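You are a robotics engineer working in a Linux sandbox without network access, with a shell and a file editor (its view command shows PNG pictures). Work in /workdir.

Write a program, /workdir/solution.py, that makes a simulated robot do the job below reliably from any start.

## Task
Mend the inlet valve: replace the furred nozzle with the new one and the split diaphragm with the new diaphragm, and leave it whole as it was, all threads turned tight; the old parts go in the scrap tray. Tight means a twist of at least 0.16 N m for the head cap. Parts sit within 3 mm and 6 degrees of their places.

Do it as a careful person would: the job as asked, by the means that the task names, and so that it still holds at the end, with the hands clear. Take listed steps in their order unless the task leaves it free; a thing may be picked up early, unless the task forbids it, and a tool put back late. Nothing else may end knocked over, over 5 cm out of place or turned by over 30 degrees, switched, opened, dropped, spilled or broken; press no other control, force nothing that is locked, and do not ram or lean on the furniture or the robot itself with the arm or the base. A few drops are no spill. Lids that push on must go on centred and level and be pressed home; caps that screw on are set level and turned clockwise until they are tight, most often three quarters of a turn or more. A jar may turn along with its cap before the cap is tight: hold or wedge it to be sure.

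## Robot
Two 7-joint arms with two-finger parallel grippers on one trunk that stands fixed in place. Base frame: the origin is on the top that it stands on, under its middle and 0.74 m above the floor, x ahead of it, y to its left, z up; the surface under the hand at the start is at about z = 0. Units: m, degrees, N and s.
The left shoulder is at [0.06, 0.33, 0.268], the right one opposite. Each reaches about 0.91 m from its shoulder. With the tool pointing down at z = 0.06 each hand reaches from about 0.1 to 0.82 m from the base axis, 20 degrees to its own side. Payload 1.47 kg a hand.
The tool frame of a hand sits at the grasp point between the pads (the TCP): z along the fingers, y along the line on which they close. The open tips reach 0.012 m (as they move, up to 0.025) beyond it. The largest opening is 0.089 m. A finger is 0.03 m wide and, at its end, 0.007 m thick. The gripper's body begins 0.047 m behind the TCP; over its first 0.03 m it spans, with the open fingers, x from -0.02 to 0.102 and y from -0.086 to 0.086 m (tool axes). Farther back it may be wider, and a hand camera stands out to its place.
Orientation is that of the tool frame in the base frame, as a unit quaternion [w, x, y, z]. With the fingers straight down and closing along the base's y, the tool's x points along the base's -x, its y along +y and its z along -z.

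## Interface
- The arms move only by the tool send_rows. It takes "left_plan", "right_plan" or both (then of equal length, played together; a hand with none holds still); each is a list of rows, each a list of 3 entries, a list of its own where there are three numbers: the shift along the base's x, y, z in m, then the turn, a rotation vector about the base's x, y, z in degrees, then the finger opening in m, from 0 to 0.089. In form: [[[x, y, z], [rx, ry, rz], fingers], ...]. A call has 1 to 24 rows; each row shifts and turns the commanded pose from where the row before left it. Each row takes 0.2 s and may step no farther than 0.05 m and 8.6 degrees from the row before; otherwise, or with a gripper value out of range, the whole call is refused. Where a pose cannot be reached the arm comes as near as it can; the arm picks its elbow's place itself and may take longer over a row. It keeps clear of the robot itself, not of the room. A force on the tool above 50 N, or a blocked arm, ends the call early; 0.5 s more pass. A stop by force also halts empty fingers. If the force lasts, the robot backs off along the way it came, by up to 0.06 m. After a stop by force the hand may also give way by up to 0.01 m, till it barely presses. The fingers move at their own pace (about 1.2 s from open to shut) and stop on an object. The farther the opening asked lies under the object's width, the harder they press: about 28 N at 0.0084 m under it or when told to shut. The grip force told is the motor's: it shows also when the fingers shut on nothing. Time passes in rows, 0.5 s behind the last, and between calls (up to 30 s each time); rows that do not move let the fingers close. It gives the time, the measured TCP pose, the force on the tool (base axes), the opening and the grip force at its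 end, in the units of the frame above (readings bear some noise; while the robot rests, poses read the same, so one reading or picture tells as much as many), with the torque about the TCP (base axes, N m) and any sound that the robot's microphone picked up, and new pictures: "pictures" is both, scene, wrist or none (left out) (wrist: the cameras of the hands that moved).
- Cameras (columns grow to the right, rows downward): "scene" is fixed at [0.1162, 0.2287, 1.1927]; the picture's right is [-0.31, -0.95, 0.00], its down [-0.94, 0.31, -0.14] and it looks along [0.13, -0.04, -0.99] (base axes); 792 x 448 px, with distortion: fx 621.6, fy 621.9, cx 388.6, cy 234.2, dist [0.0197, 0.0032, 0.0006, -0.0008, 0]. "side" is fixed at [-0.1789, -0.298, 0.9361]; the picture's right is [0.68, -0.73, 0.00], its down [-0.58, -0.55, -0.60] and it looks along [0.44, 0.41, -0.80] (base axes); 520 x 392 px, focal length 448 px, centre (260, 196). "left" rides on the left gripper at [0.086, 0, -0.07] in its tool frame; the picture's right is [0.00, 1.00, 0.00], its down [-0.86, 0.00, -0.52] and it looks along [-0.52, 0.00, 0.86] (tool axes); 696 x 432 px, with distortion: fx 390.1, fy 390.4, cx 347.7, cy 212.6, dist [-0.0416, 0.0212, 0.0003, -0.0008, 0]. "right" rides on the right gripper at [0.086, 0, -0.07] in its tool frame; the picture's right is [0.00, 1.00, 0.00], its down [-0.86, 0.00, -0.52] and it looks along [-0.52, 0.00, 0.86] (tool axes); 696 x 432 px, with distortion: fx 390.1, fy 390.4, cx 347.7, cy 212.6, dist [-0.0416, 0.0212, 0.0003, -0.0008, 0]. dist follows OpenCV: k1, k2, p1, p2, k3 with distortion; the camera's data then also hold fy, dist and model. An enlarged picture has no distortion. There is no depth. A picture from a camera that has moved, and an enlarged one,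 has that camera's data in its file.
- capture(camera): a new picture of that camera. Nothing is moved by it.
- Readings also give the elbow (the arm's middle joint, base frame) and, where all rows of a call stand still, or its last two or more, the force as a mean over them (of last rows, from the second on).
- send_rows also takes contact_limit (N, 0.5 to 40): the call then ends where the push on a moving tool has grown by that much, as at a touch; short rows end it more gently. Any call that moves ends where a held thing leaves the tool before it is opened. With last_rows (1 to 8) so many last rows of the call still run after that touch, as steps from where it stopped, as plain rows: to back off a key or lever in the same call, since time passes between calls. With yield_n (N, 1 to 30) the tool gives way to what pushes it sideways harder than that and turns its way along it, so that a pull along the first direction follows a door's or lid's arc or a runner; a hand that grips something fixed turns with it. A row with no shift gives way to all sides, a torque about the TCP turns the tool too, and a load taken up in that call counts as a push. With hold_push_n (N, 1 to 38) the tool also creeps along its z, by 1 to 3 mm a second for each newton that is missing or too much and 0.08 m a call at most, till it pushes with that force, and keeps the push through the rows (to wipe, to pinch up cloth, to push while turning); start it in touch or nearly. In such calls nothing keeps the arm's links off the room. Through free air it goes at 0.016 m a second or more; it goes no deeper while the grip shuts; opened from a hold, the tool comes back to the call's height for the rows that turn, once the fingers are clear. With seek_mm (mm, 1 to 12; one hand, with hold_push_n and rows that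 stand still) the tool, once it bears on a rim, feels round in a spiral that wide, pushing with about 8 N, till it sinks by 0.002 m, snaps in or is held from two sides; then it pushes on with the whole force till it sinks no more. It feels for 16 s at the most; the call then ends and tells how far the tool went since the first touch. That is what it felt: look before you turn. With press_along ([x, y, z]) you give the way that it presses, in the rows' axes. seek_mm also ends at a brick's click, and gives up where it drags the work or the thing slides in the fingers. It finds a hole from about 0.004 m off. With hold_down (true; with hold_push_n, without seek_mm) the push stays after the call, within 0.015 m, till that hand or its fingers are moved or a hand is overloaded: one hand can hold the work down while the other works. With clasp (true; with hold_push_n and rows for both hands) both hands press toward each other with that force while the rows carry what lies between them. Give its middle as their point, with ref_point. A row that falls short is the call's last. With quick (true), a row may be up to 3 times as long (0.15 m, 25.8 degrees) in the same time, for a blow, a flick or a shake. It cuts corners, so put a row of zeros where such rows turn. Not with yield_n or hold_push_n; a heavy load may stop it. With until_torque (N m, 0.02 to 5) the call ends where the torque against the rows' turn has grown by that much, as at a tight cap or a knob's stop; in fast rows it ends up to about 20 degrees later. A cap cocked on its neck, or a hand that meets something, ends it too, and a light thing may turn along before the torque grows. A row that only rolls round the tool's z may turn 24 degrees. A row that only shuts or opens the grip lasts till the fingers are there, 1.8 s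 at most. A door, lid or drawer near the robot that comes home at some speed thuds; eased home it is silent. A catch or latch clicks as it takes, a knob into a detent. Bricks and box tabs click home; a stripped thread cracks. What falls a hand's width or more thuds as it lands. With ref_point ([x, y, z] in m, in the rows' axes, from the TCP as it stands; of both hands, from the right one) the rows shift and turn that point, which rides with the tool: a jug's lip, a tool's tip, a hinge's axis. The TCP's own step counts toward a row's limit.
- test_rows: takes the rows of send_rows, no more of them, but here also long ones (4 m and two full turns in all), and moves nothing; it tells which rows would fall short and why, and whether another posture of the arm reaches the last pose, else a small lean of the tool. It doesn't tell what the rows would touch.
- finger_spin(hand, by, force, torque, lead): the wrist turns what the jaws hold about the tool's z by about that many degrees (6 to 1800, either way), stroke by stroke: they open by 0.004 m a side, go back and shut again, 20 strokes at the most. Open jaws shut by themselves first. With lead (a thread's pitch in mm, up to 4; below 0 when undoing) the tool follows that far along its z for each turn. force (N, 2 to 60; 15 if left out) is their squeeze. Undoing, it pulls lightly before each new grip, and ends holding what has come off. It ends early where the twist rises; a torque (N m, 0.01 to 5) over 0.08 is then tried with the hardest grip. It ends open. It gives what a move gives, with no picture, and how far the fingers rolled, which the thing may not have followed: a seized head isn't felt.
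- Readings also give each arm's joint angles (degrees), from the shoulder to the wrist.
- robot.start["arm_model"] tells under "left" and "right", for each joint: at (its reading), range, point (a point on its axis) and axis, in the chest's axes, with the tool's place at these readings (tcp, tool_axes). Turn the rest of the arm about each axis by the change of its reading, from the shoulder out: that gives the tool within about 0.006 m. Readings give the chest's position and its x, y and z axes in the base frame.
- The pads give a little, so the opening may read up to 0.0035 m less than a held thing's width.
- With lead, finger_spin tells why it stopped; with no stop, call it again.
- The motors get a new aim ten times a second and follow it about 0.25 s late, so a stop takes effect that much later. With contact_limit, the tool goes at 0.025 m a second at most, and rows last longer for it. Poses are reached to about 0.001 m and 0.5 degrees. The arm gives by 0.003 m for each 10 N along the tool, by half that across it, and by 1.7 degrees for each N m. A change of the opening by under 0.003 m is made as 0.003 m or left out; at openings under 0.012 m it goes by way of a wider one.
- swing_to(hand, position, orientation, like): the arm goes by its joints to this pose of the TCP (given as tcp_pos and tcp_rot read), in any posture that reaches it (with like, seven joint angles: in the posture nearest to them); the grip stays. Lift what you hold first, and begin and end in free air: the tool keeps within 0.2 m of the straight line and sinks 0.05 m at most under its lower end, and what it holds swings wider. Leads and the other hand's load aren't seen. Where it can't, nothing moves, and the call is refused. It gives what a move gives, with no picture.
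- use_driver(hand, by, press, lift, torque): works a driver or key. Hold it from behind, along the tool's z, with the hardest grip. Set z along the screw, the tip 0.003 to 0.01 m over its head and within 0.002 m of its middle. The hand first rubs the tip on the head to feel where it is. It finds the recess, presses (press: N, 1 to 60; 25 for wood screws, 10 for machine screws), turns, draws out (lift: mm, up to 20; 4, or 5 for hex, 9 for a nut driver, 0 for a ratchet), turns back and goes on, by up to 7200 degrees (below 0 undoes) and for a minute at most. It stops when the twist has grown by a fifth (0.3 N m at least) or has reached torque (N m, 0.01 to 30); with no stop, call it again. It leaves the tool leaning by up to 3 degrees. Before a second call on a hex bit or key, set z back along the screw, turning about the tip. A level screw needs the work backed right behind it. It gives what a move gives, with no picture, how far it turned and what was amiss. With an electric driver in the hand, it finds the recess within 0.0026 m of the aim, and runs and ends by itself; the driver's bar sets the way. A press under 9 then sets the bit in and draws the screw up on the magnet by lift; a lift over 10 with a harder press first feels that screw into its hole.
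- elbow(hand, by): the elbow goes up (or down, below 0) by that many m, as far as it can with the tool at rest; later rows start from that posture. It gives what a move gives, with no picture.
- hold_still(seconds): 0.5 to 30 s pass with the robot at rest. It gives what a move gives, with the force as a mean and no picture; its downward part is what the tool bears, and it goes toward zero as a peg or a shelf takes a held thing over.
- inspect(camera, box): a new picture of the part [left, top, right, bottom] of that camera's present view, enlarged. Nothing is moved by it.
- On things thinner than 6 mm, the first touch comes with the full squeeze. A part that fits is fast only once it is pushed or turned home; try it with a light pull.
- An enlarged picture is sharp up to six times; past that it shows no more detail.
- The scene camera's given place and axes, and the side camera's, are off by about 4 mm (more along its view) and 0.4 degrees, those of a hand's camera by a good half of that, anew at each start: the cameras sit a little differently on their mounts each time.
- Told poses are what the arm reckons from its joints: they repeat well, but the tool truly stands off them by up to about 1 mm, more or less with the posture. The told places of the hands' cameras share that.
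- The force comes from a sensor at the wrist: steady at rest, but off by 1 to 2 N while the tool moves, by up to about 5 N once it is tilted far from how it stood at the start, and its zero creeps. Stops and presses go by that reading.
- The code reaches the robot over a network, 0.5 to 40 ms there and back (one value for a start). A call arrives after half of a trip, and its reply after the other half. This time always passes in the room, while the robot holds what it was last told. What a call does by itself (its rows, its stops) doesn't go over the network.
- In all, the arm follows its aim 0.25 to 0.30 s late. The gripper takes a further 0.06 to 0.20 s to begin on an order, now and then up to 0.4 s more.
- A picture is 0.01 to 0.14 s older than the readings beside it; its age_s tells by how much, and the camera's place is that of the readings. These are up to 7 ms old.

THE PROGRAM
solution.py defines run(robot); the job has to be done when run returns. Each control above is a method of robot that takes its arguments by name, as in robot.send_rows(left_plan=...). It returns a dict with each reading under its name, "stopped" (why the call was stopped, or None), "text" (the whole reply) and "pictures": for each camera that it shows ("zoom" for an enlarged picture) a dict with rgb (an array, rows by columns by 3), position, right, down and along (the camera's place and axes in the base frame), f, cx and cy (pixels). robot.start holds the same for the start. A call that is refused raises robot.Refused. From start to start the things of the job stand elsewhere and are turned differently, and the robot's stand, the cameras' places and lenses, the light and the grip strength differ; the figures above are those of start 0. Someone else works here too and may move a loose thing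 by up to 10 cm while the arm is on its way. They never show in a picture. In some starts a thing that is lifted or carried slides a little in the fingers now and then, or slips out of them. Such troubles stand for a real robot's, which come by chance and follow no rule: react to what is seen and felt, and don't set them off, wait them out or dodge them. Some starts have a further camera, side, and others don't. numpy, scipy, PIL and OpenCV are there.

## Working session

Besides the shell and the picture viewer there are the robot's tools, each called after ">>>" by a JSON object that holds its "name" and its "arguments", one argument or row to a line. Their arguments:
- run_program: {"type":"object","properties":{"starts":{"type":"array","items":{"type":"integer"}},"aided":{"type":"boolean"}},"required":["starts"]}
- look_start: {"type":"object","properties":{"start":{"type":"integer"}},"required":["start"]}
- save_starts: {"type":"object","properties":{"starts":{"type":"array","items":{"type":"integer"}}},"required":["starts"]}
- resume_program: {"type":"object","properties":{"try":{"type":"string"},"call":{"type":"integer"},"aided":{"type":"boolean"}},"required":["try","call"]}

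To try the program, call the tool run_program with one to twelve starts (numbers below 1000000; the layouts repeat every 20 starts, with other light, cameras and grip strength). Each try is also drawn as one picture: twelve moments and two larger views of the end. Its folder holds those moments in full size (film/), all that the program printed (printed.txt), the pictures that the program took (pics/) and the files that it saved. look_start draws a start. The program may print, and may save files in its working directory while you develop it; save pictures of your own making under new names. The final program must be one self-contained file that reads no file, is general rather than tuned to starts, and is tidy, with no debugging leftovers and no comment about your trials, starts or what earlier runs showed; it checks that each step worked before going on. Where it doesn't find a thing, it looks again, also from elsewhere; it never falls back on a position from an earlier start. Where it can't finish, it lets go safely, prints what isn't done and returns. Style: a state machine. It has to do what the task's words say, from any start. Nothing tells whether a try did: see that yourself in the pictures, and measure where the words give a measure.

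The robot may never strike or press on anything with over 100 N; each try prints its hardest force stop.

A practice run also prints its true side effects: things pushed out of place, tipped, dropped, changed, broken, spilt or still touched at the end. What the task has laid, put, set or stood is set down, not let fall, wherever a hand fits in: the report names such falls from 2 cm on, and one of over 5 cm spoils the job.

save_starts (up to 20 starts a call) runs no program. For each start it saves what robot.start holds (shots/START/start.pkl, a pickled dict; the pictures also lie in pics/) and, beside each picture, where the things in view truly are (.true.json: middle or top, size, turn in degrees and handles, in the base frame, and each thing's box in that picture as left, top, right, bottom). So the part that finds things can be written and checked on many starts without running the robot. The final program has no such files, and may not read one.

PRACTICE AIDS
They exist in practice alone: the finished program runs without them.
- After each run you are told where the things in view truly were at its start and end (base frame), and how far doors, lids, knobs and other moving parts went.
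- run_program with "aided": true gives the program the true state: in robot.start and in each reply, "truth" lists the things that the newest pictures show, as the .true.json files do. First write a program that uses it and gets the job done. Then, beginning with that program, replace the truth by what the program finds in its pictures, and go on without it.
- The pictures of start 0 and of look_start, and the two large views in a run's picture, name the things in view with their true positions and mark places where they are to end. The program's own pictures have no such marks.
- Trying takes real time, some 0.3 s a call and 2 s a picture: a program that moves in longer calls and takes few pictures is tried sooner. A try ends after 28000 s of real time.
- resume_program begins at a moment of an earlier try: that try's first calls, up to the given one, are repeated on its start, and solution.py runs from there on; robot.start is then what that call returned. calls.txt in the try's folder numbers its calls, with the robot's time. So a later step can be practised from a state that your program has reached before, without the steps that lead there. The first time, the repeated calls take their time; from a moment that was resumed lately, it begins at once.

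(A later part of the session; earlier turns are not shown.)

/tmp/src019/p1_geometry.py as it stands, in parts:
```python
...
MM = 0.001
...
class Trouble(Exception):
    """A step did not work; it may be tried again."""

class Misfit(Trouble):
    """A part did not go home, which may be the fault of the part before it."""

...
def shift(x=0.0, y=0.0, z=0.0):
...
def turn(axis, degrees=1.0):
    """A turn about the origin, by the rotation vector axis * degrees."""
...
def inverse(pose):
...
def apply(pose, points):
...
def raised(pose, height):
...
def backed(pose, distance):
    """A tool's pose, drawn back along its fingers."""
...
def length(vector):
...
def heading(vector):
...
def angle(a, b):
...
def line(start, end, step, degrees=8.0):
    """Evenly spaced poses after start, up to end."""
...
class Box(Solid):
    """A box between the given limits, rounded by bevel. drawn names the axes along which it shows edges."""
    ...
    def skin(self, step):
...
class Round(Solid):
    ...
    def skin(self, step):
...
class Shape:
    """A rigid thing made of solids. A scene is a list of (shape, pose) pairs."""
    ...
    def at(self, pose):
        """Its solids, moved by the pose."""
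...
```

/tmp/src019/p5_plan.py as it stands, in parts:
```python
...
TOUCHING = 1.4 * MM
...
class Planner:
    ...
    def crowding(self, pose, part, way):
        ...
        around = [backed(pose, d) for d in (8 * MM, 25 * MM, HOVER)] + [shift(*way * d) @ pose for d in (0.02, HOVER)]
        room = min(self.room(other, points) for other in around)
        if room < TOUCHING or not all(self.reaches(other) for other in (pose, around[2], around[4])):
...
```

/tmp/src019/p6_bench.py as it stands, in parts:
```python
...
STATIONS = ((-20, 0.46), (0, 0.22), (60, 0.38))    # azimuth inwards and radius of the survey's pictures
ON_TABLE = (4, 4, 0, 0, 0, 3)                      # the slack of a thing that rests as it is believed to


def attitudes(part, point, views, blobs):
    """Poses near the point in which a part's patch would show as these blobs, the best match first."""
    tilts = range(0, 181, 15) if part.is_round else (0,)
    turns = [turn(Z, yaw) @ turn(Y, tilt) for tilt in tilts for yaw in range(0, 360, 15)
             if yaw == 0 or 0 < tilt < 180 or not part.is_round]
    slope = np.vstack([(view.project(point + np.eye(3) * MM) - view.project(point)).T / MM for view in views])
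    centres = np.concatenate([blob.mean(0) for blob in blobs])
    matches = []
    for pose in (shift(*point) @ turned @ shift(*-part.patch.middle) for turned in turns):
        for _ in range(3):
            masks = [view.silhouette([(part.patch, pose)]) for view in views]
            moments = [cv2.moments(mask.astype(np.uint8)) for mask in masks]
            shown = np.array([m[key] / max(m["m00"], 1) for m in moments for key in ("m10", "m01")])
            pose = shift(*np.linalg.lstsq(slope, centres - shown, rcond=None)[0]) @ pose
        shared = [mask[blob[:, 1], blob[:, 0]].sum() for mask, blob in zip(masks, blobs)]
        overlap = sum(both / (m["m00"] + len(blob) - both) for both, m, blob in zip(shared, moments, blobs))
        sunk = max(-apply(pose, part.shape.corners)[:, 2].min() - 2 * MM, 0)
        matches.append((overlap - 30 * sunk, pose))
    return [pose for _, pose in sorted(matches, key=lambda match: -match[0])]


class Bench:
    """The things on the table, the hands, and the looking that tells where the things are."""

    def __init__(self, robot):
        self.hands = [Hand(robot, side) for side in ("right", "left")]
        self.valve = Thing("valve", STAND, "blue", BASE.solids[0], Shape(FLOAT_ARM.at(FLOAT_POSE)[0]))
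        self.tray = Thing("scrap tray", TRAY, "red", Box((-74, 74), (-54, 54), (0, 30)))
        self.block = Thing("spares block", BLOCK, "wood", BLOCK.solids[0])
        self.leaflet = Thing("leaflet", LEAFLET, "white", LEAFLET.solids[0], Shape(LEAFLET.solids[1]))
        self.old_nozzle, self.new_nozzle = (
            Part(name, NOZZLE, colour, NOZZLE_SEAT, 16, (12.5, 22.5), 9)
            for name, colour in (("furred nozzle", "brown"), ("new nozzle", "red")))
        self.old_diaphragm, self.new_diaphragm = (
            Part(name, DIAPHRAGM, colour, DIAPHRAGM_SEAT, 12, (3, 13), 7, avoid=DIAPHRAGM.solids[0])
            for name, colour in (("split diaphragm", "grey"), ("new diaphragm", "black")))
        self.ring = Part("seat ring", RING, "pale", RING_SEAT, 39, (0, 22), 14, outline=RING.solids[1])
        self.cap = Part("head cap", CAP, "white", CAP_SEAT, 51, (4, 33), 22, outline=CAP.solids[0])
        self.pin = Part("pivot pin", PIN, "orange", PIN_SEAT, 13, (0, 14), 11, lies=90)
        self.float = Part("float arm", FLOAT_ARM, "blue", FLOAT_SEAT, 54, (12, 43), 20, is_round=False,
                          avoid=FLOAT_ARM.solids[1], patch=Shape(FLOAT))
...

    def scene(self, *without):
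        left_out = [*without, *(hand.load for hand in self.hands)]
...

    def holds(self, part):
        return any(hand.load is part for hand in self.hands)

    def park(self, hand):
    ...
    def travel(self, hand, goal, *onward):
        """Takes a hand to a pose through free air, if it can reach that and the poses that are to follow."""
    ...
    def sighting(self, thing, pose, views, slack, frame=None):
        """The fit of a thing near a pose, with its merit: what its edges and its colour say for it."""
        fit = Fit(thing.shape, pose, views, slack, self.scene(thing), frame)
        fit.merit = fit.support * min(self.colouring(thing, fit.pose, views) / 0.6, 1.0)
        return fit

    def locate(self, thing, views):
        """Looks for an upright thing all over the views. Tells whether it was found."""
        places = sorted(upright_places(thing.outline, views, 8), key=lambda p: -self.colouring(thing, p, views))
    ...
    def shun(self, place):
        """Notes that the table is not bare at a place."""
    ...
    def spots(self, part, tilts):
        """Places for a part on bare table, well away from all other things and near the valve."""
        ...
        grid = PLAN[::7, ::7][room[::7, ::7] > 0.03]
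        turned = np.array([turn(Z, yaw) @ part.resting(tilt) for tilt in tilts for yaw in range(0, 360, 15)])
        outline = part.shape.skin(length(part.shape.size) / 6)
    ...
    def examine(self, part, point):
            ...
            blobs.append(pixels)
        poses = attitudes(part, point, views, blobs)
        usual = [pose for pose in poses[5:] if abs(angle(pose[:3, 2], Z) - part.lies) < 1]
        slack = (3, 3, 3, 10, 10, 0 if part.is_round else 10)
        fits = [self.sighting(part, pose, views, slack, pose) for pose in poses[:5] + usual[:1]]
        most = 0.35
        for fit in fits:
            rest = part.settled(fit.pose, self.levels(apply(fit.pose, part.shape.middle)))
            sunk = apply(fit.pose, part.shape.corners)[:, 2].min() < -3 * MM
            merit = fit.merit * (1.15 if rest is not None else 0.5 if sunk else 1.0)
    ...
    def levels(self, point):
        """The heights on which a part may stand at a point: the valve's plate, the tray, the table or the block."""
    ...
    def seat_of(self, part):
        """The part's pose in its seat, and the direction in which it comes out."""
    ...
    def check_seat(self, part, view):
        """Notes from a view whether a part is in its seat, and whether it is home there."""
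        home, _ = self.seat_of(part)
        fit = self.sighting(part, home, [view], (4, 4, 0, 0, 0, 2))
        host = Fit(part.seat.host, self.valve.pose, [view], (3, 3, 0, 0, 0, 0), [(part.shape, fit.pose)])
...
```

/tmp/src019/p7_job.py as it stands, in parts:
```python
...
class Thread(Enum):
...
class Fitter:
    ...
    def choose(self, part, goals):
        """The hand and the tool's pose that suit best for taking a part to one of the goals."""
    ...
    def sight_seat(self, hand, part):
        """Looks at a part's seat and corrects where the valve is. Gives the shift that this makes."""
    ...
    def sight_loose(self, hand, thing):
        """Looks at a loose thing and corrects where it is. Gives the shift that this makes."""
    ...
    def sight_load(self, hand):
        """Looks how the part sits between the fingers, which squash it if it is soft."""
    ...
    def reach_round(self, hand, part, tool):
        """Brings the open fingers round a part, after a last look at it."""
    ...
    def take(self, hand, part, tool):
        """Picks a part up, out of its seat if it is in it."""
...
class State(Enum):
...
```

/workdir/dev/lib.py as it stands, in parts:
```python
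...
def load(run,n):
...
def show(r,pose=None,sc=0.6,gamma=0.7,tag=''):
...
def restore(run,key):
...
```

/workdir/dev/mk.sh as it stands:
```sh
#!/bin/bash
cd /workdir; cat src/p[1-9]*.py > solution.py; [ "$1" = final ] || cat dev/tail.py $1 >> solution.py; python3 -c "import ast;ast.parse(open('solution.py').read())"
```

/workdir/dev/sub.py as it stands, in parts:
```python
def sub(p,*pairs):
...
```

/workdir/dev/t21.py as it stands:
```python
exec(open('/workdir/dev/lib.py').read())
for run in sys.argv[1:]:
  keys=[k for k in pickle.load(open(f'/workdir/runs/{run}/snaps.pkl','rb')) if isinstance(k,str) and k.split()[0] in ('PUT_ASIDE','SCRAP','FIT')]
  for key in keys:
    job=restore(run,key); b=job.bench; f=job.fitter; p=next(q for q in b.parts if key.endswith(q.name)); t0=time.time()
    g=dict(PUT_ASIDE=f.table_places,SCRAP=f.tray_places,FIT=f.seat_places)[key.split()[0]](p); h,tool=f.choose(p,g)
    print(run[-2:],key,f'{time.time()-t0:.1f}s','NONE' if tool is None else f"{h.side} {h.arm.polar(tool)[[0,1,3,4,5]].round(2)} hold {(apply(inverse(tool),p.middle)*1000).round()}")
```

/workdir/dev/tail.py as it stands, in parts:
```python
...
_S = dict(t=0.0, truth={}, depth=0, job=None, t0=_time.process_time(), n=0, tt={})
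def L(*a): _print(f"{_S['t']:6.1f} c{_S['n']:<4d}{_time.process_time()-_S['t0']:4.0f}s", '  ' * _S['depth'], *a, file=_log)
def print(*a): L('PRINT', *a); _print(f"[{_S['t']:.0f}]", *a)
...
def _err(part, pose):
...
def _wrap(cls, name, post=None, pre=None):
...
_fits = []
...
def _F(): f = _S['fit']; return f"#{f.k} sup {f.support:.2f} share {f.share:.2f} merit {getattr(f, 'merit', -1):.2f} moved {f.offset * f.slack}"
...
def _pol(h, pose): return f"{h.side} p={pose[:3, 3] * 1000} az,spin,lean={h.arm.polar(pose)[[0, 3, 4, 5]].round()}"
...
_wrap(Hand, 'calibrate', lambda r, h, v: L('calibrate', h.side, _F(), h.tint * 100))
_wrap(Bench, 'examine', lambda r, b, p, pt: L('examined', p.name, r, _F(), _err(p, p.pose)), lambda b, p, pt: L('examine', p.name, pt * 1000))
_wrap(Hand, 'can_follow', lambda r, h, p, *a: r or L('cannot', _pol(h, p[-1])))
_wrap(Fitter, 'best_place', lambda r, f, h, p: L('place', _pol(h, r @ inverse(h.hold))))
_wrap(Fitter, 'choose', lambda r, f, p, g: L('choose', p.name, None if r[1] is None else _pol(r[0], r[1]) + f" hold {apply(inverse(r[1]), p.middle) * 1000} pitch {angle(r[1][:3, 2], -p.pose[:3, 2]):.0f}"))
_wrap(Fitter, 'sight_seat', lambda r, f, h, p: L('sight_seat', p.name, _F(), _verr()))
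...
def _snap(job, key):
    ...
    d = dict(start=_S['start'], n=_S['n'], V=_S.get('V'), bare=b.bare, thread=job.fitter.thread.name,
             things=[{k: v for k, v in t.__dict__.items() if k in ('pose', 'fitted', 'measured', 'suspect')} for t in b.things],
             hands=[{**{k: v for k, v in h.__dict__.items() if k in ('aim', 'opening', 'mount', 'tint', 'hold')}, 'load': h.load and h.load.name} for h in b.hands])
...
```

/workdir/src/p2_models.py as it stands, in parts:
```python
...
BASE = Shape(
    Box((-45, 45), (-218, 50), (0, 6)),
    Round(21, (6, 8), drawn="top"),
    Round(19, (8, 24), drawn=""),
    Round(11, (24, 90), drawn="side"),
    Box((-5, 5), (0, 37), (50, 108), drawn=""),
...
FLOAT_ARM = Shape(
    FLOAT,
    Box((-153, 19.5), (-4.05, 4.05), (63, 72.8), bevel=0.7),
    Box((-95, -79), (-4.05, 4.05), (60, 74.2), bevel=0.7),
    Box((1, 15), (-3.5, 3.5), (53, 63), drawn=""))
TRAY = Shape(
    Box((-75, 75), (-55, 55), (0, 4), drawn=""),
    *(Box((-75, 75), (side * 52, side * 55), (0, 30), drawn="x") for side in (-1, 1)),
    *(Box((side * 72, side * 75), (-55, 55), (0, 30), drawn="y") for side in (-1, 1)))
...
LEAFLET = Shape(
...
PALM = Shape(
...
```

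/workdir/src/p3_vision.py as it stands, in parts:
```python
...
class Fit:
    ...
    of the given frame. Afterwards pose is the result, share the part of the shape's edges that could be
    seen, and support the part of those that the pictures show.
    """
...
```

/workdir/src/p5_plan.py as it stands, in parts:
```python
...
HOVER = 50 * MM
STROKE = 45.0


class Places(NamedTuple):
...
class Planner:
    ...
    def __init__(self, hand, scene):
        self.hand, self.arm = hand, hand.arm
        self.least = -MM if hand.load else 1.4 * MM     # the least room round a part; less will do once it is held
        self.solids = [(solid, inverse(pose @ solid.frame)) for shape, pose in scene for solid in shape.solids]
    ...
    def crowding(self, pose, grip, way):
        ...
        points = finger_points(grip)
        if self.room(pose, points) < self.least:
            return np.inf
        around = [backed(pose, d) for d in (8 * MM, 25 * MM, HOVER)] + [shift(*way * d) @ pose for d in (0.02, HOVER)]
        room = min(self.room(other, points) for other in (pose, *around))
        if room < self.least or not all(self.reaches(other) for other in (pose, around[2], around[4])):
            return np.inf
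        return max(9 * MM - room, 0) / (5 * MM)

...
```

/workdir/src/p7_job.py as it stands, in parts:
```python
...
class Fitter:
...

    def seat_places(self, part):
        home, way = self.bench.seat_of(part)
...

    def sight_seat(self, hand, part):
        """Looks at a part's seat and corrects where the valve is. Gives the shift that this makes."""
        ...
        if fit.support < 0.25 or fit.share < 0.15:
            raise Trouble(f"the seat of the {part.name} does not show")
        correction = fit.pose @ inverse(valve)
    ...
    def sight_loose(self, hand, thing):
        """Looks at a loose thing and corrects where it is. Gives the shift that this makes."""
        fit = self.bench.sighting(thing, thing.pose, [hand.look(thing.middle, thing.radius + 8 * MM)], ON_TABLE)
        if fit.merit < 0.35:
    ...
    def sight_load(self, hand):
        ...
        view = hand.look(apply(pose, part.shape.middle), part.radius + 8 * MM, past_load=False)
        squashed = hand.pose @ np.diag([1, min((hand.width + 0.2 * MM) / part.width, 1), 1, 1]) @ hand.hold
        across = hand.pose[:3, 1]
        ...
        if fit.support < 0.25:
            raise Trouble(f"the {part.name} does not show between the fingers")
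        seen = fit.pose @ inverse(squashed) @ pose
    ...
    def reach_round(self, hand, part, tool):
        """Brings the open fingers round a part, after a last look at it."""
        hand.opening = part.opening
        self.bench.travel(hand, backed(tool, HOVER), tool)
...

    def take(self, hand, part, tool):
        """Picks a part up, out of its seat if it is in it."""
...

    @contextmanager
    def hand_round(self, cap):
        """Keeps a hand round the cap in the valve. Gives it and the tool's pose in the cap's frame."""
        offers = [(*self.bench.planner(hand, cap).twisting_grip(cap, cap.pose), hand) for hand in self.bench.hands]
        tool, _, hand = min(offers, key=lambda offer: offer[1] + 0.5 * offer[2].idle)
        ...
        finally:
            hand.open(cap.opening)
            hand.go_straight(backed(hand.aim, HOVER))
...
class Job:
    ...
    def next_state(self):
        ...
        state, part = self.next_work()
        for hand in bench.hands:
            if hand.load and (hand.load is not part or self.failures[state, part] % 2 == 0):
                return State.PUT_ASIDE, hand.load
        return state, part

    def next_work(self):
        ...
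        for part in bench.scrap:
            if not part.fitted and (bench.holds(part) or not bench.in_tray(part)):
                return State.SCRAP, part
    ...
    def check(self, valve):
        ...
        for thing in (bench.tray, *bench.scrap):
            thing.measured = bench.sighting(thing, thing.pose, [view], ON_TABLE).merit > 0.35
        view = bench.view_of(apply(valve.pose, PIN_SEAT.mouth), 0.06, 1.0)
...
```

```bash
cd /workdir; python3 - <<'EOF'
exec(open('dev/sub.py').read())
sub('src/p5_plan.py',
("STROKE = 45.0\n","STROKE = 45.0\nTOUCHING = 1.4 * MM\n"),
("self.least = -MM if hand.load else 1.4 * MM ","self.least = -MM if hand.load else TOUCHING "),
("""        if self.room(pose, points) < self.least:
            return np.inf
""","""        own = self.room(pose, points)
        if own < self.least:
            return np.inf
"""),
("for other in (pose, *around))","for other in around)"),
("return max(9 * MM - room, 0) / (5 * MM)","return max(9 * MM - room, 0) / (5 * MM) + max(TOUCHING - own, 0) / MM"))

s=open('src/p6_bench.py').read()
a,b=s.index('ON_TABLE ='),s.index('    def scene(')
s=s[:a]+'''

def attitudes(part, point, views, blobs):
    """Poses near the point in which a part's patch would show as these blobs: the best few, and those of each rest."""
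    axis, tilts = (Y, range(0, 181, 15)) if part.is_round else (X, (-90, 0, 90))
    slope = np.vstack([(view.project(point + np.eye(3) * MM) - view.project(point)).T / MM for view in views])
    centres = np.concatenate([blob.mean(0) for blob in blobs])
    matches = []
    for tilt, yaw in itertools.product(tilts, range(0, 360, 15)):
        if part.is_round and yaw and not tilt % 180:
            continue
        pose = shift(*point) @ turn(Z, yaw) @ turn(axis, tilt) @ shift(*-part.patch.middle)
        for _ in range(3):
            masks = [view.silhouette([(part.patch, pose)]) for view in views]
            moments = [cv2.moments(mask.astype(np.uint8)) for mask in masks]
            shown = np.array([m[key] / max(m["m00"], 1) for m in moments for key in ("m10", "m01")])
            pose = shift(*np.linalg.lstsq(slope, centres - shown, rcond=None)[0]) @ pose
        shared = [mask[blob[:, 1], blob[:, 0]].sum() for mask, blob in zip(masks, blobs)]
        overlap = sum(both / (m["m00"] + len(blob) - both) for both, m, blob in zip(shared, moments, blobs))
        sunk = max(-apply(pose, part.shape.corners)[:, 2].min() - 2 * MM, 0)
        matches.append((overlap - 30 * sunk, tilt, pose))
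    poses, taken = [], Counter()
    for _, tilt, pose in sorted(matches, key=lambda match: -match[0]):
        if len(poses) < 5 or (abs(tilt) in part.kind.rests and taken[tilt] < 2):
            poses.append(pose)
            taken[tilt] += 1
    return poses


class Bench:
    """The things on the table, the hands, and the looking that tells where the things are."""

    def __init__(self, robot):
        self.hands = [Hand(robot, side) for side in ("right", "left")]
        self.valve = Thing("valve", STAND, "blue", BASE.solids[0], Shape(FLOAT_ARM.at(FLOAT_POSE)[0]))
        self.tray = Thing("scrap tray", TRAY, "red", Box((-74, 74), (-54, 54), (0, 30)))
        self.block = Thing("spares block", BLOCK, "wood", BLOCK.solids[0])
        self.leaflet = Thing("leaflet", LEAFLET, "white", LEAFLET.solids[0], Shape(LEAFLET.solids[1]))
        self.old_nozzle = Part("furred nozzle", "nozzle", "brown")
        self.new_nozzle = Part("new nozzle", "nozzle", "red")
        self.ring = Part("seat ring", "ring", "pale")
        self.old_diaphragm = Part("split diaphragm", "diaphragm", "grey")
        self.new_diaphragm = Part("new diaphragm", "diaphragm", "black")
        self.cap = Part("head cap", "cap", "white")
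        self.float = Part("float arm", "float", "blue")
        self.pin = Part("pivot pin", "pin", "orange")
        self.spares = [self.new_nozzle, self.new_diaphragm]
        self.scrap = [self.old_nozzle, self.old_diaphragm]
        self.parts = [self.old_nozzle, self.new_nozzle, self.ring, self.old_diaphragm, self.new_diaphragm,
                      self.cap, self.float, self.pin]     # in the order in which they go on
        self.things = [self.valve, self.tray, self.block, self.leaflet, *self.parts]
        self.overview = []                             # the last views of the whole table
        self.bare = np.zeros(PLAN.shape[:2], bool)     # where the plan shows bare table

'''+s[b:]
open('src/p6_bench.py','w').write(s)
sub('src/p6_bench.py',
("""    def holds(self, part):
        return any(hand.load is part for hand in self.hands)
""","""    def holder(self, part):
        return next((hand for hand in self.hands if hand.load is part), None)
"""),
('''        """The fit of a thing near a pose, with its merit: what its edges and its colour say for it."""
        fit = Fit(thing.shape, pose, views, slack, self.scene(thing), frame)
        fit.merit = fit.support * min(''','''        """The fit of a thing near a pose, with its merit: what its edges and its colour say for it.

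        The float arm's long edges fit wherever it lies along them, so it is judged by its weakest freedom.
        """
        fit = Fit(thing.shape, pose, views, slack, self.scene(thing), frame)
        edges = fit.weakest if thing is self.float else fit.support
        fit.merit = edges * min('''),
("turned = np.array([turn(Z, yaw) @ part.resting(tilt) for tilt in tilts for yaw in range(0, 360, 15)])",
 "turned = np.array([turn(Z, yaw) @ rest for rest in part.resting(tilts) for yaw in range(0, 360, 15)])"),
("""        poses = attitudes(part, point, views, blobs)
        usual = [pose for pose in poses[5:] if abs(angle(pose[:3, 2], Z) - part.lies) < 1]
        slack = (3, 3, 3, 10, 10, 0 if part.is_round else 10)
        fits = [self.sighting(part, pose, views, slack, pose) for pose in poses[:5] + usual[:1]]
        most = 0.35
        for fit in fits:
""","""        most = 0.35
        for pose in attitudes(part, point, views, blobs):
            fit = self.sighting(part, pose, views, (3, 3, 3, 10, 10, 0 if part.is_round else 10), pose)
"""),
("[view], (4, 4, 0, 0, 0, 2))","[view], part.slack)"))
sub('src/p3_vision.py',
("""seen, and support the part of those that the pictures show.""","""seen, support the part of those that the pictures show, and weakest the same for the least borne-out freedom."""))

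s=open('src/p7_job.py').read()
a,b=s.index('    def seat_places'),s.index('    def sight_seat')
s=s[:a]+'''    def choose(self, part, starts, goals):
        """The best way to pick a part up for one of the goals, with the first of its grips that serves, or None."""
        hands = sorted(self.bench.hands, key=lambda hand: hand.arm.awkwardness(starts.poses, spun=False).min())
        for grip in part.kind.grips:
            best, bound = None, 12.0
            for hand in hands:
                pick = self.bench.planner(hand, part).pick(part, grip, starts, goals, bound - 0.5 * hand.idle)
                if pick:
                    best, bound = pick, pick.cost + 0.5 * hand.idle
            if best:
                return best
        return None

    def seat_places(self, part):
        home, way = self.bench.seat_of(part)
        return Places(part.alike(home), 0.0, way)

    def tray_places(self, part):
        bench = self.bench
        others = [other.middle for other in bench.parts if other is not part]
        poses, costs = [], []
        for x, y, rest in itertools.product((-36, 0, 36), (-12, 0, 12), part.resting(part.kind.rests)):
            point = apply(bench.tray.pose, (x * MM, y * MM, TRAY_FLOOR))
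            if all(length(point - other) > 0.04 for other in others):
                poses += [shift(*point) @ turn(Z, yaw) @ rest for yaw in range(0, 360, 15)]
                costs += [0.0 if x else 0.3] * 24
        return Places(np.array(poses), np.array(costs))

    def table_places(self, part):
        """Sets of places on the table, the best first: in the part's usual rest, tipped so that it falls into
        that, in another rest from which it can be brought to those, and in any rest at all."""
        kind, goals = part.kind, []
        for tilts in (kind.rests[:1], kind.tips):
            if tilts:
                goals.append(self.bench.spots(part, tilts))
                yield goals[-1]
        others = self.bench.spots(part, kind.rests[1:])
        for goal in goals:
            costs = others.costs
            while pick := self.choose(part, Places(others.poses, costs), goal):
                yield Places(part.alike(pick.start))
                costs = np.where(others.poses[:, :3, 2] @ pick.start[:3, 2] > 0.85, np.inf, costs)
        yield others

'''+s[b:]
a,b=s.index('    def take('),s.index('    @contextmanager')
s=s[:a]+'''    def take(self, part, pick):
        """Picks a part up, out of its seat if it is in it."""
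        hand, part.grip = pick.hand, pick.grip
        way, depth = (self.bench.seat_of(part)[1], part.seat.depth) if part.fitted else (Z, 0.0)
        self.reach_round(hand, part, pick.tool)
        hand.close_on(part)
        hand.load, hand.hold = part, inverse(hand.aim) @ part.pose
        if hand.follow(line(hand.aim, shift(*way * (depth + 10 * MM)) @ hand.aim, 4 * MM), contact_limit=15):
            self.let_go(hand)
            part.measured = part.fitted
            if part is self.bench.cap and part.fitted:
                self.thread = Thread.ENGAGED
            raise Trouble(f"the {part.name} does not come free")
        part.fitted = part.suspect = False

    def bring(self, part, choices):
        """Has a hand hold a part for the first of some sets of places that it can go to. Gives hand and place."""
        bench = self.bench
        for places in choices:
            if not bench.holder(part):
                starts = Places(part.alike(part.pose), 0.0, bench.seat_of(part)[1] if part.fitted else Z)
                if pick := self.choose(part, starts, places):
                    self.take(part, pick)
            if hand := bench.holder(part):
                place, _ = bench.planner(hand).visit(places, inverse(hand.hold), part.grip)
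                if place is not None:
                    return hand, place
        if part.awkward and not part.fitted and not bench.holder(part):
            part.measured = False
        part.awkward = True
        raise Trouble(f"no grip suits the {part.name} as it is")

    def let_go(self, hand):
        """Opens the fingers and draws them back."""
        part = hand.load
        part.pose, part.awkward = hand.pose @ hand.hold, False
        hand.open(part.grip.opening)
        hand.go_straight(backed(hand.aim, HOVER), 0.01)

    def set_down(self, hand, place, floor=None):
        """Sets the held part down gently in a place on the table or on a loose floor."""
        part, tool = hand.load, place @ inverse(hand.hold)
        self.bench.travel(hand, raised(tool, 0.035), tool, backed(tool, HOVER))
        if floor:
            place = self.sight_loose(hand, floor) @ place
        with suppress(Unseen):
            self.sight_load(hand)
        tool = place @ inverse(hand.hold)
        if hand.follow(line(hand.aim, raised(tool, 6 * MM), 4 * MM), contact_limit=3):
            if hand.pose[2, 3] > tool[2, 3] + 12 * MM:
                self.bench.shun(place)
                raise Trouble(f"something is in the way of the {part.name}")
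        else:
            hand.feel(raised(tool, -6 * MM), 2.0)
        part.measured = False
        self.let_go(hand)
        if part.settled(place, (0.0, TRAY_FLOOR)) is not None:
            part.pose, part.measured = place, True
            self.sight_loose(hand, part)

    def insert(self, hand, place):
        """Puts the held part into its seat, and looks whether it sits right."""
        bench, part, seat = self.bench, hand.load, hand.load.seat
        way, tool = bench.seat_of(part)[1], place @ inverse(hand.hold)
        peek = backed(shift(*way * (seat.depth + 10 * MM)) @ tool, 0.03)
        aside = peek @ shift(*(apply(inverse(peek) @ bench.valve.pose, seat.mouth)[:2] - seat.sight))
        planner = bench.planner(hand)
        if planner.room(aside, planner.points()) > 6 * MM and planner.reaches(aside):
            peek = aside
        bench.travel(hand, peek, tool, backed(tool, HOVER))
        with suppress(Unseen):
            place = self.sight_seat(hand, part) @ place
        self.sight_load(hand)
        tool = place @ inverse(hand.hold)
        hand.go(planner.path(shift(*way * (seat.depth + 6 * MM)) @ tool, 0.012))
        hand.feel(shift(*way * -3 * MM) @ tool, 4.0)
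        if not self.press_home(hand, place, way):
            part.awkward = True
            hand.go_straight(shift(*way * (seat.depth + 8 * MM)) @ hand.aim, 4 * MM)
            raise Misfit(f"the {part.name} does not go into its seat")
        part.measured = False
        self.let_go(hand)
        bench.check_seat(part, hand.look(part.middle, part.radius + 14 * MM))
        if part.suspect:
            raise Misfit(f"the {part.name} does not sit right")

    def press_home(self, hand, place, way):
        """Feels round for the seat while the held part stands short of its place. Tells whether it gets there."""
        def short_and_wide():
            offset = (hand.pose @ hand.hold)[:3, 3] - place[:3, 3]
            return offset @ way, length(np.cross(offset, way))

        allowed, before = hand.load.seat.short, np.inf
        if short_and_wide()[0] > allowed:
            with suppress(Unseen):
                self.sight_load(hand)
        short, wide = short_and_wide()[0], 0.0
        while allowed < short < before - MM and wide < 3 * MM:
            hand.seek(-way)
            before, (short, wide) = short, short_and_wide()
        return short < allowed + 1.5 * MM and wide < 6 * MM

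    def put_aside(self, part):
        self.set_down(*self.bring(part, self.table_places(part)))

    def scrap(self, part):
        self.set_down(*self.bring(part, [self.tray_places(part)]), self.bench.tray)

    def fit(self, part):
        self.insert(*self.bring(part, [self.seat_places(part)]))

'''+s[b:]
open('src/p7_job.py','w').write(s)
sub('src/p7_job.py',
("""raise Trouble(f"the seat of the""","""raise Unseen(f"the seat of the"""),
("""raise Trouble(f"the {part.name} does not show between""","""raise Unseen(f"the {part.name} does not show between"""),
("thing.radius + 8 * MM)], ON_TABLE)","thing.radius + 8 * MM)], thing.slack)"),
("[view], ON_TABLE)","[view], thing.slack)"),
("/ part.width, 1)","/ part.grip.width, 1)"),("hand.opening = part.opening","hand.opening = part.grip.opening"),
("twisting_grip(cap, cap.pose)","twisting_grip(cap)"),("cap.opening","cap.grip.opening"),("bench.holds(","bench.holder("),
("""        for hand in bench.hands:
            if hand.load and (hand.load is not part or self.failures[state, part] % 2 == 0):
                return State.PUT_ASIDE, hand.load
""","""        for other in bench.parts:
            if other.awkward or bench.holder(other) and (other is not part or self.failures[state, part] % 2 == 0):
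                return State.PUT_ASIDE, other
"""))
sub('src/p1_geometry.py',('''class Misfit(Trouble):''','''class Unseen(Trouble):
    """A look did not show what it was meant to."""


class Misfit(Trouble):'''))
sub('dev/tail.py',
("_wrap(Fitter, 'best_place', lambda r, f, h, p: L('place', _pol(h, r @ inverse(h.hold))))","_wrap(Fitter, 'bring', lambda r, f, p, c: L('place', _pol(r[0], r[1] @ inverse(r[0].hold)), f'tilt {angle(r[1][:3, 2], Z):.0f}'))"),
("""_wrap(Fitter, 'choose', lambda r, f, p, g: L('choose', p.name, None if r[1] is None else _pol(r[0], r[1]) + f" hold {apply(inverse(r[1]), p.middle) * 1000} pitch {angle(r[1][:3, 2], -p.pose[:3, 2]):.0f}"))""",
 """_wrap(Fitter, 'choose', lambda r, f, p, s, g: L('choose' if len(s.poses) < 25 else 'stage', p.name, r and _pol(r.hand, r.tool) + f" hold {apply(inverse(r.tool) @ r.start, p.shape.middle) * 1000} pitch {angle(r.tool[:3, 2], -r.start[:3, 2]):.0f} w{r.grip.width * 1000:.0f} cost {r.cost:.1f}"))"""),
("if k in ('pose', 'fitted', 'measured', 'suspect')} for t in b.things],","if k in ('pose', 'fitted', 'measured', 'suspect', 'awkward')} for t in b.things],"),
("lambda r, b, p, pt: L('examined', p.name, r, _F(), _err(p, p.pose))","lambda r, b, p, pt: L('examined', p.name, r, f'#{_S[\"k0\"]}..', ' '.join(f\"{angle(x['pose'][:3, 2], Z):.0f}:{x['merit']:.2f}\" for x in _fits[_S['k0']:]), _err(p, p.pose))"),
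("lambda b, p, pt: L('examine', p.name, pt * 1000))","lambda b, p, pt: (L('examine', p.name, pt * 1000), _S.__setitem__('k0', len(_fits))))"))
open('dev/t21.py','w').write('''exec(open('/workdir/dev/lib.py').read())
for run in sys.argv[1:]:
  keys=[k for k in pickle.load(open(f'/workdir/runs/{run}/snaps.pkl','rb')) if isinstance(k,str) and k.split()[0] in ('PUT_ASIDE','SCRAP','FIT')]
  for key in keys:
    job=restore(run,key); b=job.bench; f=job.fitter; p=next(q for q in b.parts if key.endswith(q.name)); t0=time.time()
    if b.holder(p): continue
    g=dict(PUT_ASIDE=lambda p:next(f.table_places(p)),SCRAP=f.tray_places,FIT=f.seat_places)[key.split()[0]](p)
    k=f.choose(p,Places(p.alike(p.pose),0.0,b.seat_of(p)[1] if p.fitted else Z),g)
    print(run[-2:],key,f'{time.time()-t0:.1f}s','NONE' if k is None else f"{k.hand.side} {k.hand.arm.polar(k.tool)[[0,1,3,4,5]].round(2)} hold {(apply(inverse(k.tool),p.middle)*1000).round()} w{k.grip.width} c{k.cost:.1f}")
''')
EOF
python3 dev/t21.py 019_start48 019_start59 019_start40
```

```text
48 PUT_ASIDE pivot pin 2.6s right [ 69.71   0.26 -69.56   0.     0.  ] hold [26.  0. 21.] w0.013000000000000001 c2.8
48 PUT_ASIDE float arm 0.6s right [52.75  0.2  37.4  -0.    0.  ] hold [49.  0.  6.] w0.054 c1.5
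48 PUT_ASIDE head cap 5.1s right [68.48  0.33  6.52 -0.    0.  ] hold [0. 0. 2.] w0.051000000000000004 c2.1
48 SCRAP split diaphragm 1.2s right [68.47  0.33 -8.47  4.42 29.67] hold [13.  0. 25.] w0.012 c2.5
48 PUT_ASIDE seat ring 2.1s right [68.47  0.33  6.53 -0.    0.  ] hold [-0.  0. 19.] w0.039 c1.5
48 SCRAP furred nozzle 1.2s NONE
59 PUT_ASIDE pivot pin 2.2s right [ 54.32   0.24 -54.3    0.     0.  ] hold [26.  0. 21.] w0.013000000000000001 c2.1
59 PUT_ASIDE float arm 0.3s right [32.58  0.2  57.44 -0.    0.  ] hold [49.  0.  6.] w0.054 c1.5
59 PUT_ASIDE head cap 3.8s right [56.27  0.31  3.73 -0.    0.  ] hold [0. 0. 2.] w0.051000000000000004 c1.5
59 SCRAP split diaphragm 0.1s right [56.16  0.3   3.84 -1.   14.97] hold [ 9.  0. 25.] w0.012 c1.0
59 PUT_ASIDE seat ring 1.4s right [56.28  0.31  3.72 -0.    0.  ] hold [ 0.  0. 19.] w0.039 c0.9
59 SCRAP furred nozzle 0.7s right [56.32  0.31  3.68 -0.96 14.97] hold [ 1.  0. 27.] w0.016 c1.7
59 FIT new nozzle 0.6s right [60.47  0.51 59.53 -0.    0.  ] hold [ 6.  0. 26.] w0.016 c0.9
59 FIT seat ring 0.6s right [-3.86  0.5   3.86 -0.    0.  ] hold [ 0.  0. 19.] w0.039 c0.0
59 FIT new diaphragm 0.1s right [-4.03  0.48  4.03 -0.    0.  ] hold [ 0.  0. 23.] w0.012 c0.1
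59 PUT_ASIDE new diaphragm 0.2s right [56.29  0.3   3.71 -0.    0.  ] hold [-0. -0. 23.] w0.012 c0.9
59 FIT head cap 3.4s right [-17.43   0.39   2.43  -0.     0.  ] hold [0. 0. 2.] w0.051000000000000004 c0.6
59 FIT float arm 0.2s right [ 4.17  0.35 25.4  -0.    0.  ] hold [49.  0.  6.] w0.054 c0.9
59 FIT pivot pin 1.1s right [22.8   0.33 66.79 -0.   -0.  ] hold [26.  0. 20.] w0.013000000000000001 c1.7
40 PUT_ASIDE pivot pin 3.0s left [-41.53   0.32  41.15  -0.     0.  ] hold [26.  0. 21.] w0.013000000000000001 c2.0
40 PUT_ASIDE float arm 0.7s right [52.97  0.45 36.66 -0.    0.  ] hold [49. -0.  6.] w0.054 c1.2
40 PUT_ASIDE head cap 10.1s left [-29.89   0.31 -15.11   0.     0.  ] hold [0. 0. 2.] w0.051000000000000004 c1.4
40 SCRAP split diaphragm 0.3s right [ 60.98   0.57 -90.98   0.    -0.  ] hold [-9. -0. 23.] w0.012 c1.5
40 PUT_ASIDE seat ring 1.2s right [ 61.86   0.57  13.14   3.41 -14.61] hold [ 0.  0. 19.] w0.039 c2.1
40 SCRAP furred nozzle 0.9s right [  61.13    0.57 -121.13   12.84   -7.76] hold [-2.  0. 27.] w0.016 c2.3
40 FIT new nozzle 0.4s NONE
```

```bash
cd /workdir; cat > dev/t35.py <<'EOF'
exec(open('/workdir/dev/lib.py').read())
# offline: plan the recovery from random dropped poses
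rng=np.random.default_rng(int(sys.argv[1])); N=int(sys.argv[2])
keys=sys.argv[3:]
runs=[os.path.basename(r) for r in sorted(glob.glob('/workdir/runs/01[89]_*'))]
for i in range(N):
    key=keys[i%len(keys)]; run=runs[rng.integers(len(runs))]
    try: job=restore(run,key)
    except KeyError: continue
    b=job.bench; f=job.fitter; p=next(q for q in b.parts if key.endswith(q.name))
    if b.holder(p): continue
    V=b.valve.pose[:2,3]; other=b.tray.pose[:2,3] if p in b.scrap else p.pose[:2,3]
    p.fitted=False
    pl=b.planner(b.hands[0],p)
    for _ in range(200):
        rests=p.resting(p.kind.rests[1:] if p is not b.pin else p.kind.rests); rest=rests[rng.integers(len(rests))]
        xy=V+(other-V)*max(0,rng.uniform(-0.3,1))+rng.normal(0,0.045,2)
        lv=b.levels(np.r_[xy,0])[0]
        pose=shift(*xy,lv)@turn(Z,rng.uniform(0,360))@rest
        if pl.clearance(apply(raised(pose,0.0005),p.shape.skin(0.004)))>0: break
    p.pose=pose; t0=time.time(); out=[]
    d0=(xy-V)*1000
    for step in range(5):
        starts=Places(p.alike(p.pose))
        k=f.choose(p,starts,f.tray_places(p) if p in b.scrap else f.seat_places(p))
        if k: out.append(f'GO({k.hand.side[0]} {k.cost:.1f})'); break
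        for n,pls in enumerate(f.table_places(p)):
            k=f.choose(p,starts,pls)
            if k: break
        if not k: out.append('STUCK'); break
        place,_=b.planner(k.hand,p).visit(pls,inverse(k.start)@k.tool,k.grip)
        out.append(f'{angle(place[:3,2],Z):.0f}[{n}]({k.hand.side[0]} {k.cost:.1f})')
        if p.settled(place,[0]) is None: place=shift(*apply(place,p.shape.middle)[:2])@turn(Z,heading(place[:3,0]))@p.resting((0,))[0]
        p.pose=place
    else: out.append('LOOP')
    print(run[-2:],p.name,f'tilt {angle(pose[:3,2],Z):.0f} hd {heading(pose[:3,2]):.0f} at',(xy*1000).round(),'rel',d0.round(),' '.join(out),f'{time.time()-t0:.0f}s',flush=True)
EOF
(timeout 560 python3 dev/t35.py 1 40 "FIT new nozzle" "FIT new diaphragm" "SCRAP furred nozzle" "SCRAP split diaphragm" > /tmp/o1.txt 2>&1 &  timeout 560 python3 dev/t35.py 2 32 "FIT seat ring" "FIT float arm" "FIT head cap" "FIT pivot pin" > /tmp/o2.txt 2>&1; wait); sort -k2,3 /tmp/o1.txt /tmp/o2.txt
```

```text
29 float arm tilt 90 hd -174 at [ 308. -153.] rel [  79. -129.] STUCK 8s
29 float arm tilt 90 hd 7 at [340. -11.] rel [111.  14.] 90[2](r 2.0) 90[2](l 2.0) 90[2](l 1.3) 90[2](l 1.3) 90[2](l 1.3) LOOP 50s
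30 float arm tilt 90 hd 78 at [393.  22.] rel [  63. -153.] 90[2](r 1.3) 90[2](r 0.8) 90[2](r 0.8) 90[2](r 0.8) 90[2](r 0.8) LOOP 50s
33 float arm tilt 90 hd -89 at [155.  86.] rel [-76. -39.] STUCK 6s
36 float arm tilt 90 hd 172 at [ 456. -210.] rel [ 176. -234.] 90[2](r 0.9) 90[2](r 0.8) 90[2](r 0.8) 90[2](r 0.8) 90[2](r 0.8) LOOP 35s
42 float arm tilt 90 hd 9 at [316. 104.] rel [ 36. -22.] STUCK 11s
23 furred nozzle tilt 90 hd 141 at [425.  34.] rel [ 96. -41.] GO(r 0.2) 1s
26 furred nozzle tilt 90 hd 178 at [352. 114.] rel [ 22. -61.] STUCK 10s
31 furred nozzle tilt 90 hd -166 at [221. 100.] rel [-58.  76.] GO(r 3.8) 1s
31 furred nozzle tilt 90 hd -86 at [ 199. -170.] rel [ -81. -195.] GO(l 11.5) 2s
31 furred nozzle tilt 90 hd 155 at [206. -20.] rel [-74. -45.] GO(r 3.2) 1s
38 furred nozzle tilt 90 hd -78 at [271.  12.] rel [ -59. -113.] STUCK 6s
47 furred nozzle tilt 90 hd -29 at [296. -55.] rel [ -34. -130.] GO(r 4.8) 1s
47 furred nozzle tilt 90 hd 109 at [258. -78.] rel [ -72. -153.] GO(r 4.6) 2s
26 head cap tilt 90 hd 8 at [315. 121.] rel [-15. -54.] STUCK 152s
33 head cap tilt 90 hd 146 at [276. 371.] rel [ 46. 245.] GO(l 5.6) 2s
42 head cap tilt 90 hd 27 at [311.  45.] rel [ 31. -79.] STUCK 95s
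59 head cap tilt 90 hd -35 at [ 273. -119.] rel [ 44. -43.] GO(l 8.2) 10s
59 head cap tilt 90 hd 163 at [ 310. -159.] rel [ 81. -83.] 90[2](r 0.1) GO(r 3.2) 17s
23 new diaphragm tilt 135 hd -142 at [317. 123.] rel [-12.  48.] STUCK 11s
23 new diaphragm tilt 135 hd -15 at [290. -29.] rel [ -39. -104.] 135[2](r 1.9) 135[2](r 1.2) 135[2](r 1.2) 135[2](r 1.2) 135[2](r 1.2) LOOP 63s
30 new diaphragm tilt 135 hd 10 at [414. 136.] rel [ 84. -39.] 135[2](l 1.1) 135[2](l 1.0) 135[2](l 0.9) 135[2](l 0.9) 135[2](l 0.9) LOOP 58s
31 new diaphragm tilt 135 hd 140 at [207.  75.] rel [-73.  50.] 135[2](r 3.0) 135[2](r 1.0) 135[2](r 1.0) 135[2](r 1.0) 135[2](r 1.0) LOOP 57s
31 new diaphragm tilt 135 hd 50 at [ 376. -352.] rel [  96. -377.] 135[2](r 1.0) 135[2](r 1.0) 135[2](r 1.0) 135[2](r 1.0) 135[2](r 1.0) LOOP 43s
34 new diaphragm tilt 135 hd -49 at [368.  79.] rel [88. 53.] 135[2](r 0.9) 135[2](r 0.8) 135[2](r 0.8) 135[2](r 0.8) 135[2](r 0.8) LOOP 51s
35 new diaphragm tilt 135 hd -129 at [402. 213.] rel [ 72. 189.] 135[2](r 1.2) 135[2](r 0.5) 135[2](r 0.5) 135[2](r 0.5) 135[2](r 0.5) LOOP 46s
27 new nozzle tilt 90 hd -21 at [369.  59.] rel [ 40. -16.] 0[0](l 5.0) GO(l 0.9) 3s
32 new nozzle tilt 90 hd -71 at [380.  45.] rel [50. 70.] 90[1](r 3.0) 90[1](r 1.1) 90[1](r 1.1) 90[1](r 1.1) 90[1](r 1.1) LOOP 28s
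37 new nozzle tilt 90 hd -46 at [159. 149.] rel [-122.  126.] STUCK 6s
38 new nozzle tilt 90 hd -90 at [303. 159.] rel [-26.  33.] STUCK 9s
47 new nozzle tilt 90 hd -154 at [587.   0.] rel [258. -75.] 90[1](r 1.4) 90[1](r 0.8) 90[1](r 0.8) 90[1](r 0.8) 90[1](r 0.8) LOOP 20s
59 new nozzle tilt 90 hd 77 at [206. -58.] rel [-24.  18.] STUCK 5s
21 pivot pin tilt 90 hd -139 at [ 372. -169.] rel [  91. -144.] GO(r 2.0) 1s
23 pivot pin tilt 90 hd -109 at [319. 121.] rel [-10.  46.] GO(l 2.5) 1s
38 pivot pin tilt 0 hd 0 at [409. 142.] rel [80. 16.] 0[1](l 1.2) 0[1](l 0.5) 0[1](l 0.5) 0[1](l 0.5) 0[1](l 0.5) LOOP 26s
42 pivot pin tilt 90 hd -42 at [431. 100.] rel [151. -25.] GO(l 1.6) 1s
42 pivot pin tilt 90 hd 171 at [488. 132.] rel [207.   7.] GO(l 2.0) 1s
20 seat ring tilt 180 hd -156 at [254. 534.] rel [-76. 360.] 90[3](l 4.2) GO(l 3.2) 14s
23 seat ring tilt 90 hd 175 at [297. 101.] rel [-32.  25.] GO(r 3.9) 3s
34 seat ring tilt 180 hd 69 at [312. -43.] rel [ 32. -67.] 90[2](r 8.5) GO(l 3.1) 11s
34 seat ring tilt 90 hd -76 at [353. -89.] rel [  73. -114.] GO(r 4.8) 3s
47 seat ring tilt 180 hd 36 at [319.  12.] rel [-11. -63.] 90[4](l 5.6) GO(l 3.3) 44s
47 seat ring tilt 90 hd 161 at [299.  90.] rel [-31.  15.] GO(r 4.0) 5s
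59 seat ring tilt 90 hd 107 at [ 568. -341.] rel [ 338. -266.] 30[1](r 2.8) GO(r 0.0) 7s
30 split diaphragm tilt 135 hd 67 at [243.  59.] rel [ -87. -116.] GO(r 1.3) 9s
31 split diaphragm tilt 135 hd 53 at [266. -85.] rel [ -14. -110.] STUCK 13s
35 split diaphragm tilt 135 hd -143 at [406. -63.] rel [ 76. -88.] GO(r 0.5) 10s
37 split diaphragm tilt 135 hd -0 at [ 220. -322.] rel [ -60. -346.] GO(r 2.0) 2s
38 split diaphragm tilt 135 hd -63 at [276. 165.] rel [-54.  40.] GO(r 3.3) 2s
38 split diaphragm tilt 180 hd 150 at [ 268. -148.] rel [ -62. -273.] GO(r 2.4) 2s
47 split diaphragm tilt 135 hd -135 at [ 261. -310.] rel [ -69. -386.] GO(r 2.7) 2s
48 split diaphragm tilt 135 hd -164 at [ 223. -139.] rel [  42. -115.] GO(r 1.7) 5s
49 split diaphragm tilt 135 hd 152 at [ 284. -226.] rel [  53. -200.] GO(r 0.7) 2s
```

```bash
cd /workdir; cat > dev/t36.py <<'EOF'
exec(open('/workdir/dev/lib.py').read())
job=restore('019_start47',sys.argv[1]); b=job.bench; f=job.fitter; p=next(q for q in b.parts if sys.argv[1].endswith(q.name))
grip=p.kind.grips[int(sys.argv[2])]
starts=b.spots(p,eval(sys.argv[3])); goals=b.spots(p,eval(sys.argv[4])); poses,costs=grasps(grip,p.is_round)
print(len(poses),starts.costs.min(),goals.costs.min())
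for h in b.hands[:1]:
    pl=b.planner(h,p); res=[]
    for k in range(len(poses)):
        g=pl.guesses(starts,poses[k],grip); g2=pl.guesses(goals,poses[k],grip)
        if np.isfinite(g.min()+g2.min()): res.append((costs[k]+g.min()+g2.min(),k,g.argmin(),g2.argmin()))
    res.sort(); print(h.side,len(res))
    for i,(c,k,a,z) in enumerate(res[:14]):
        def why(pose): return f"{h.arm.polar(pose)[[1,3,4,5]].round(2)} room {pl.room(pose,finger_points(grip))*1000:.1f} palm {apply(pose,PALM.corners)[:,2].min()*1000:.0f} solve {h.arm.solve(pose) is not None} reach {pl.reaches(pose)}"
        print(i,round(c,2),why(starts.poses[a]@poses[k]),'|',why(goals.poses[z]@poses[k]),round(pl.visit(starts,poses[k],grip)[1],1),round(pl.visit(goals,poses[k],grip)[1],1))
EOF
python3 dev/t36.py "FIT new nozzle" 0 "(90,)" "(0,)"; python3 dev/t36.py "FIT new diaphragm" 1 "(135,)" "(30,45)"; python3 dev/t36.py "FIT float arm" 1 "(90,)" "(28,)"
```

```text
2091 0.6196795252257331 0.6196795252257331
right 0
1807 0.911501007294556 0.911501007294556
right 0
406 0.8018076901510399 0.7598082459344998
right 0
```

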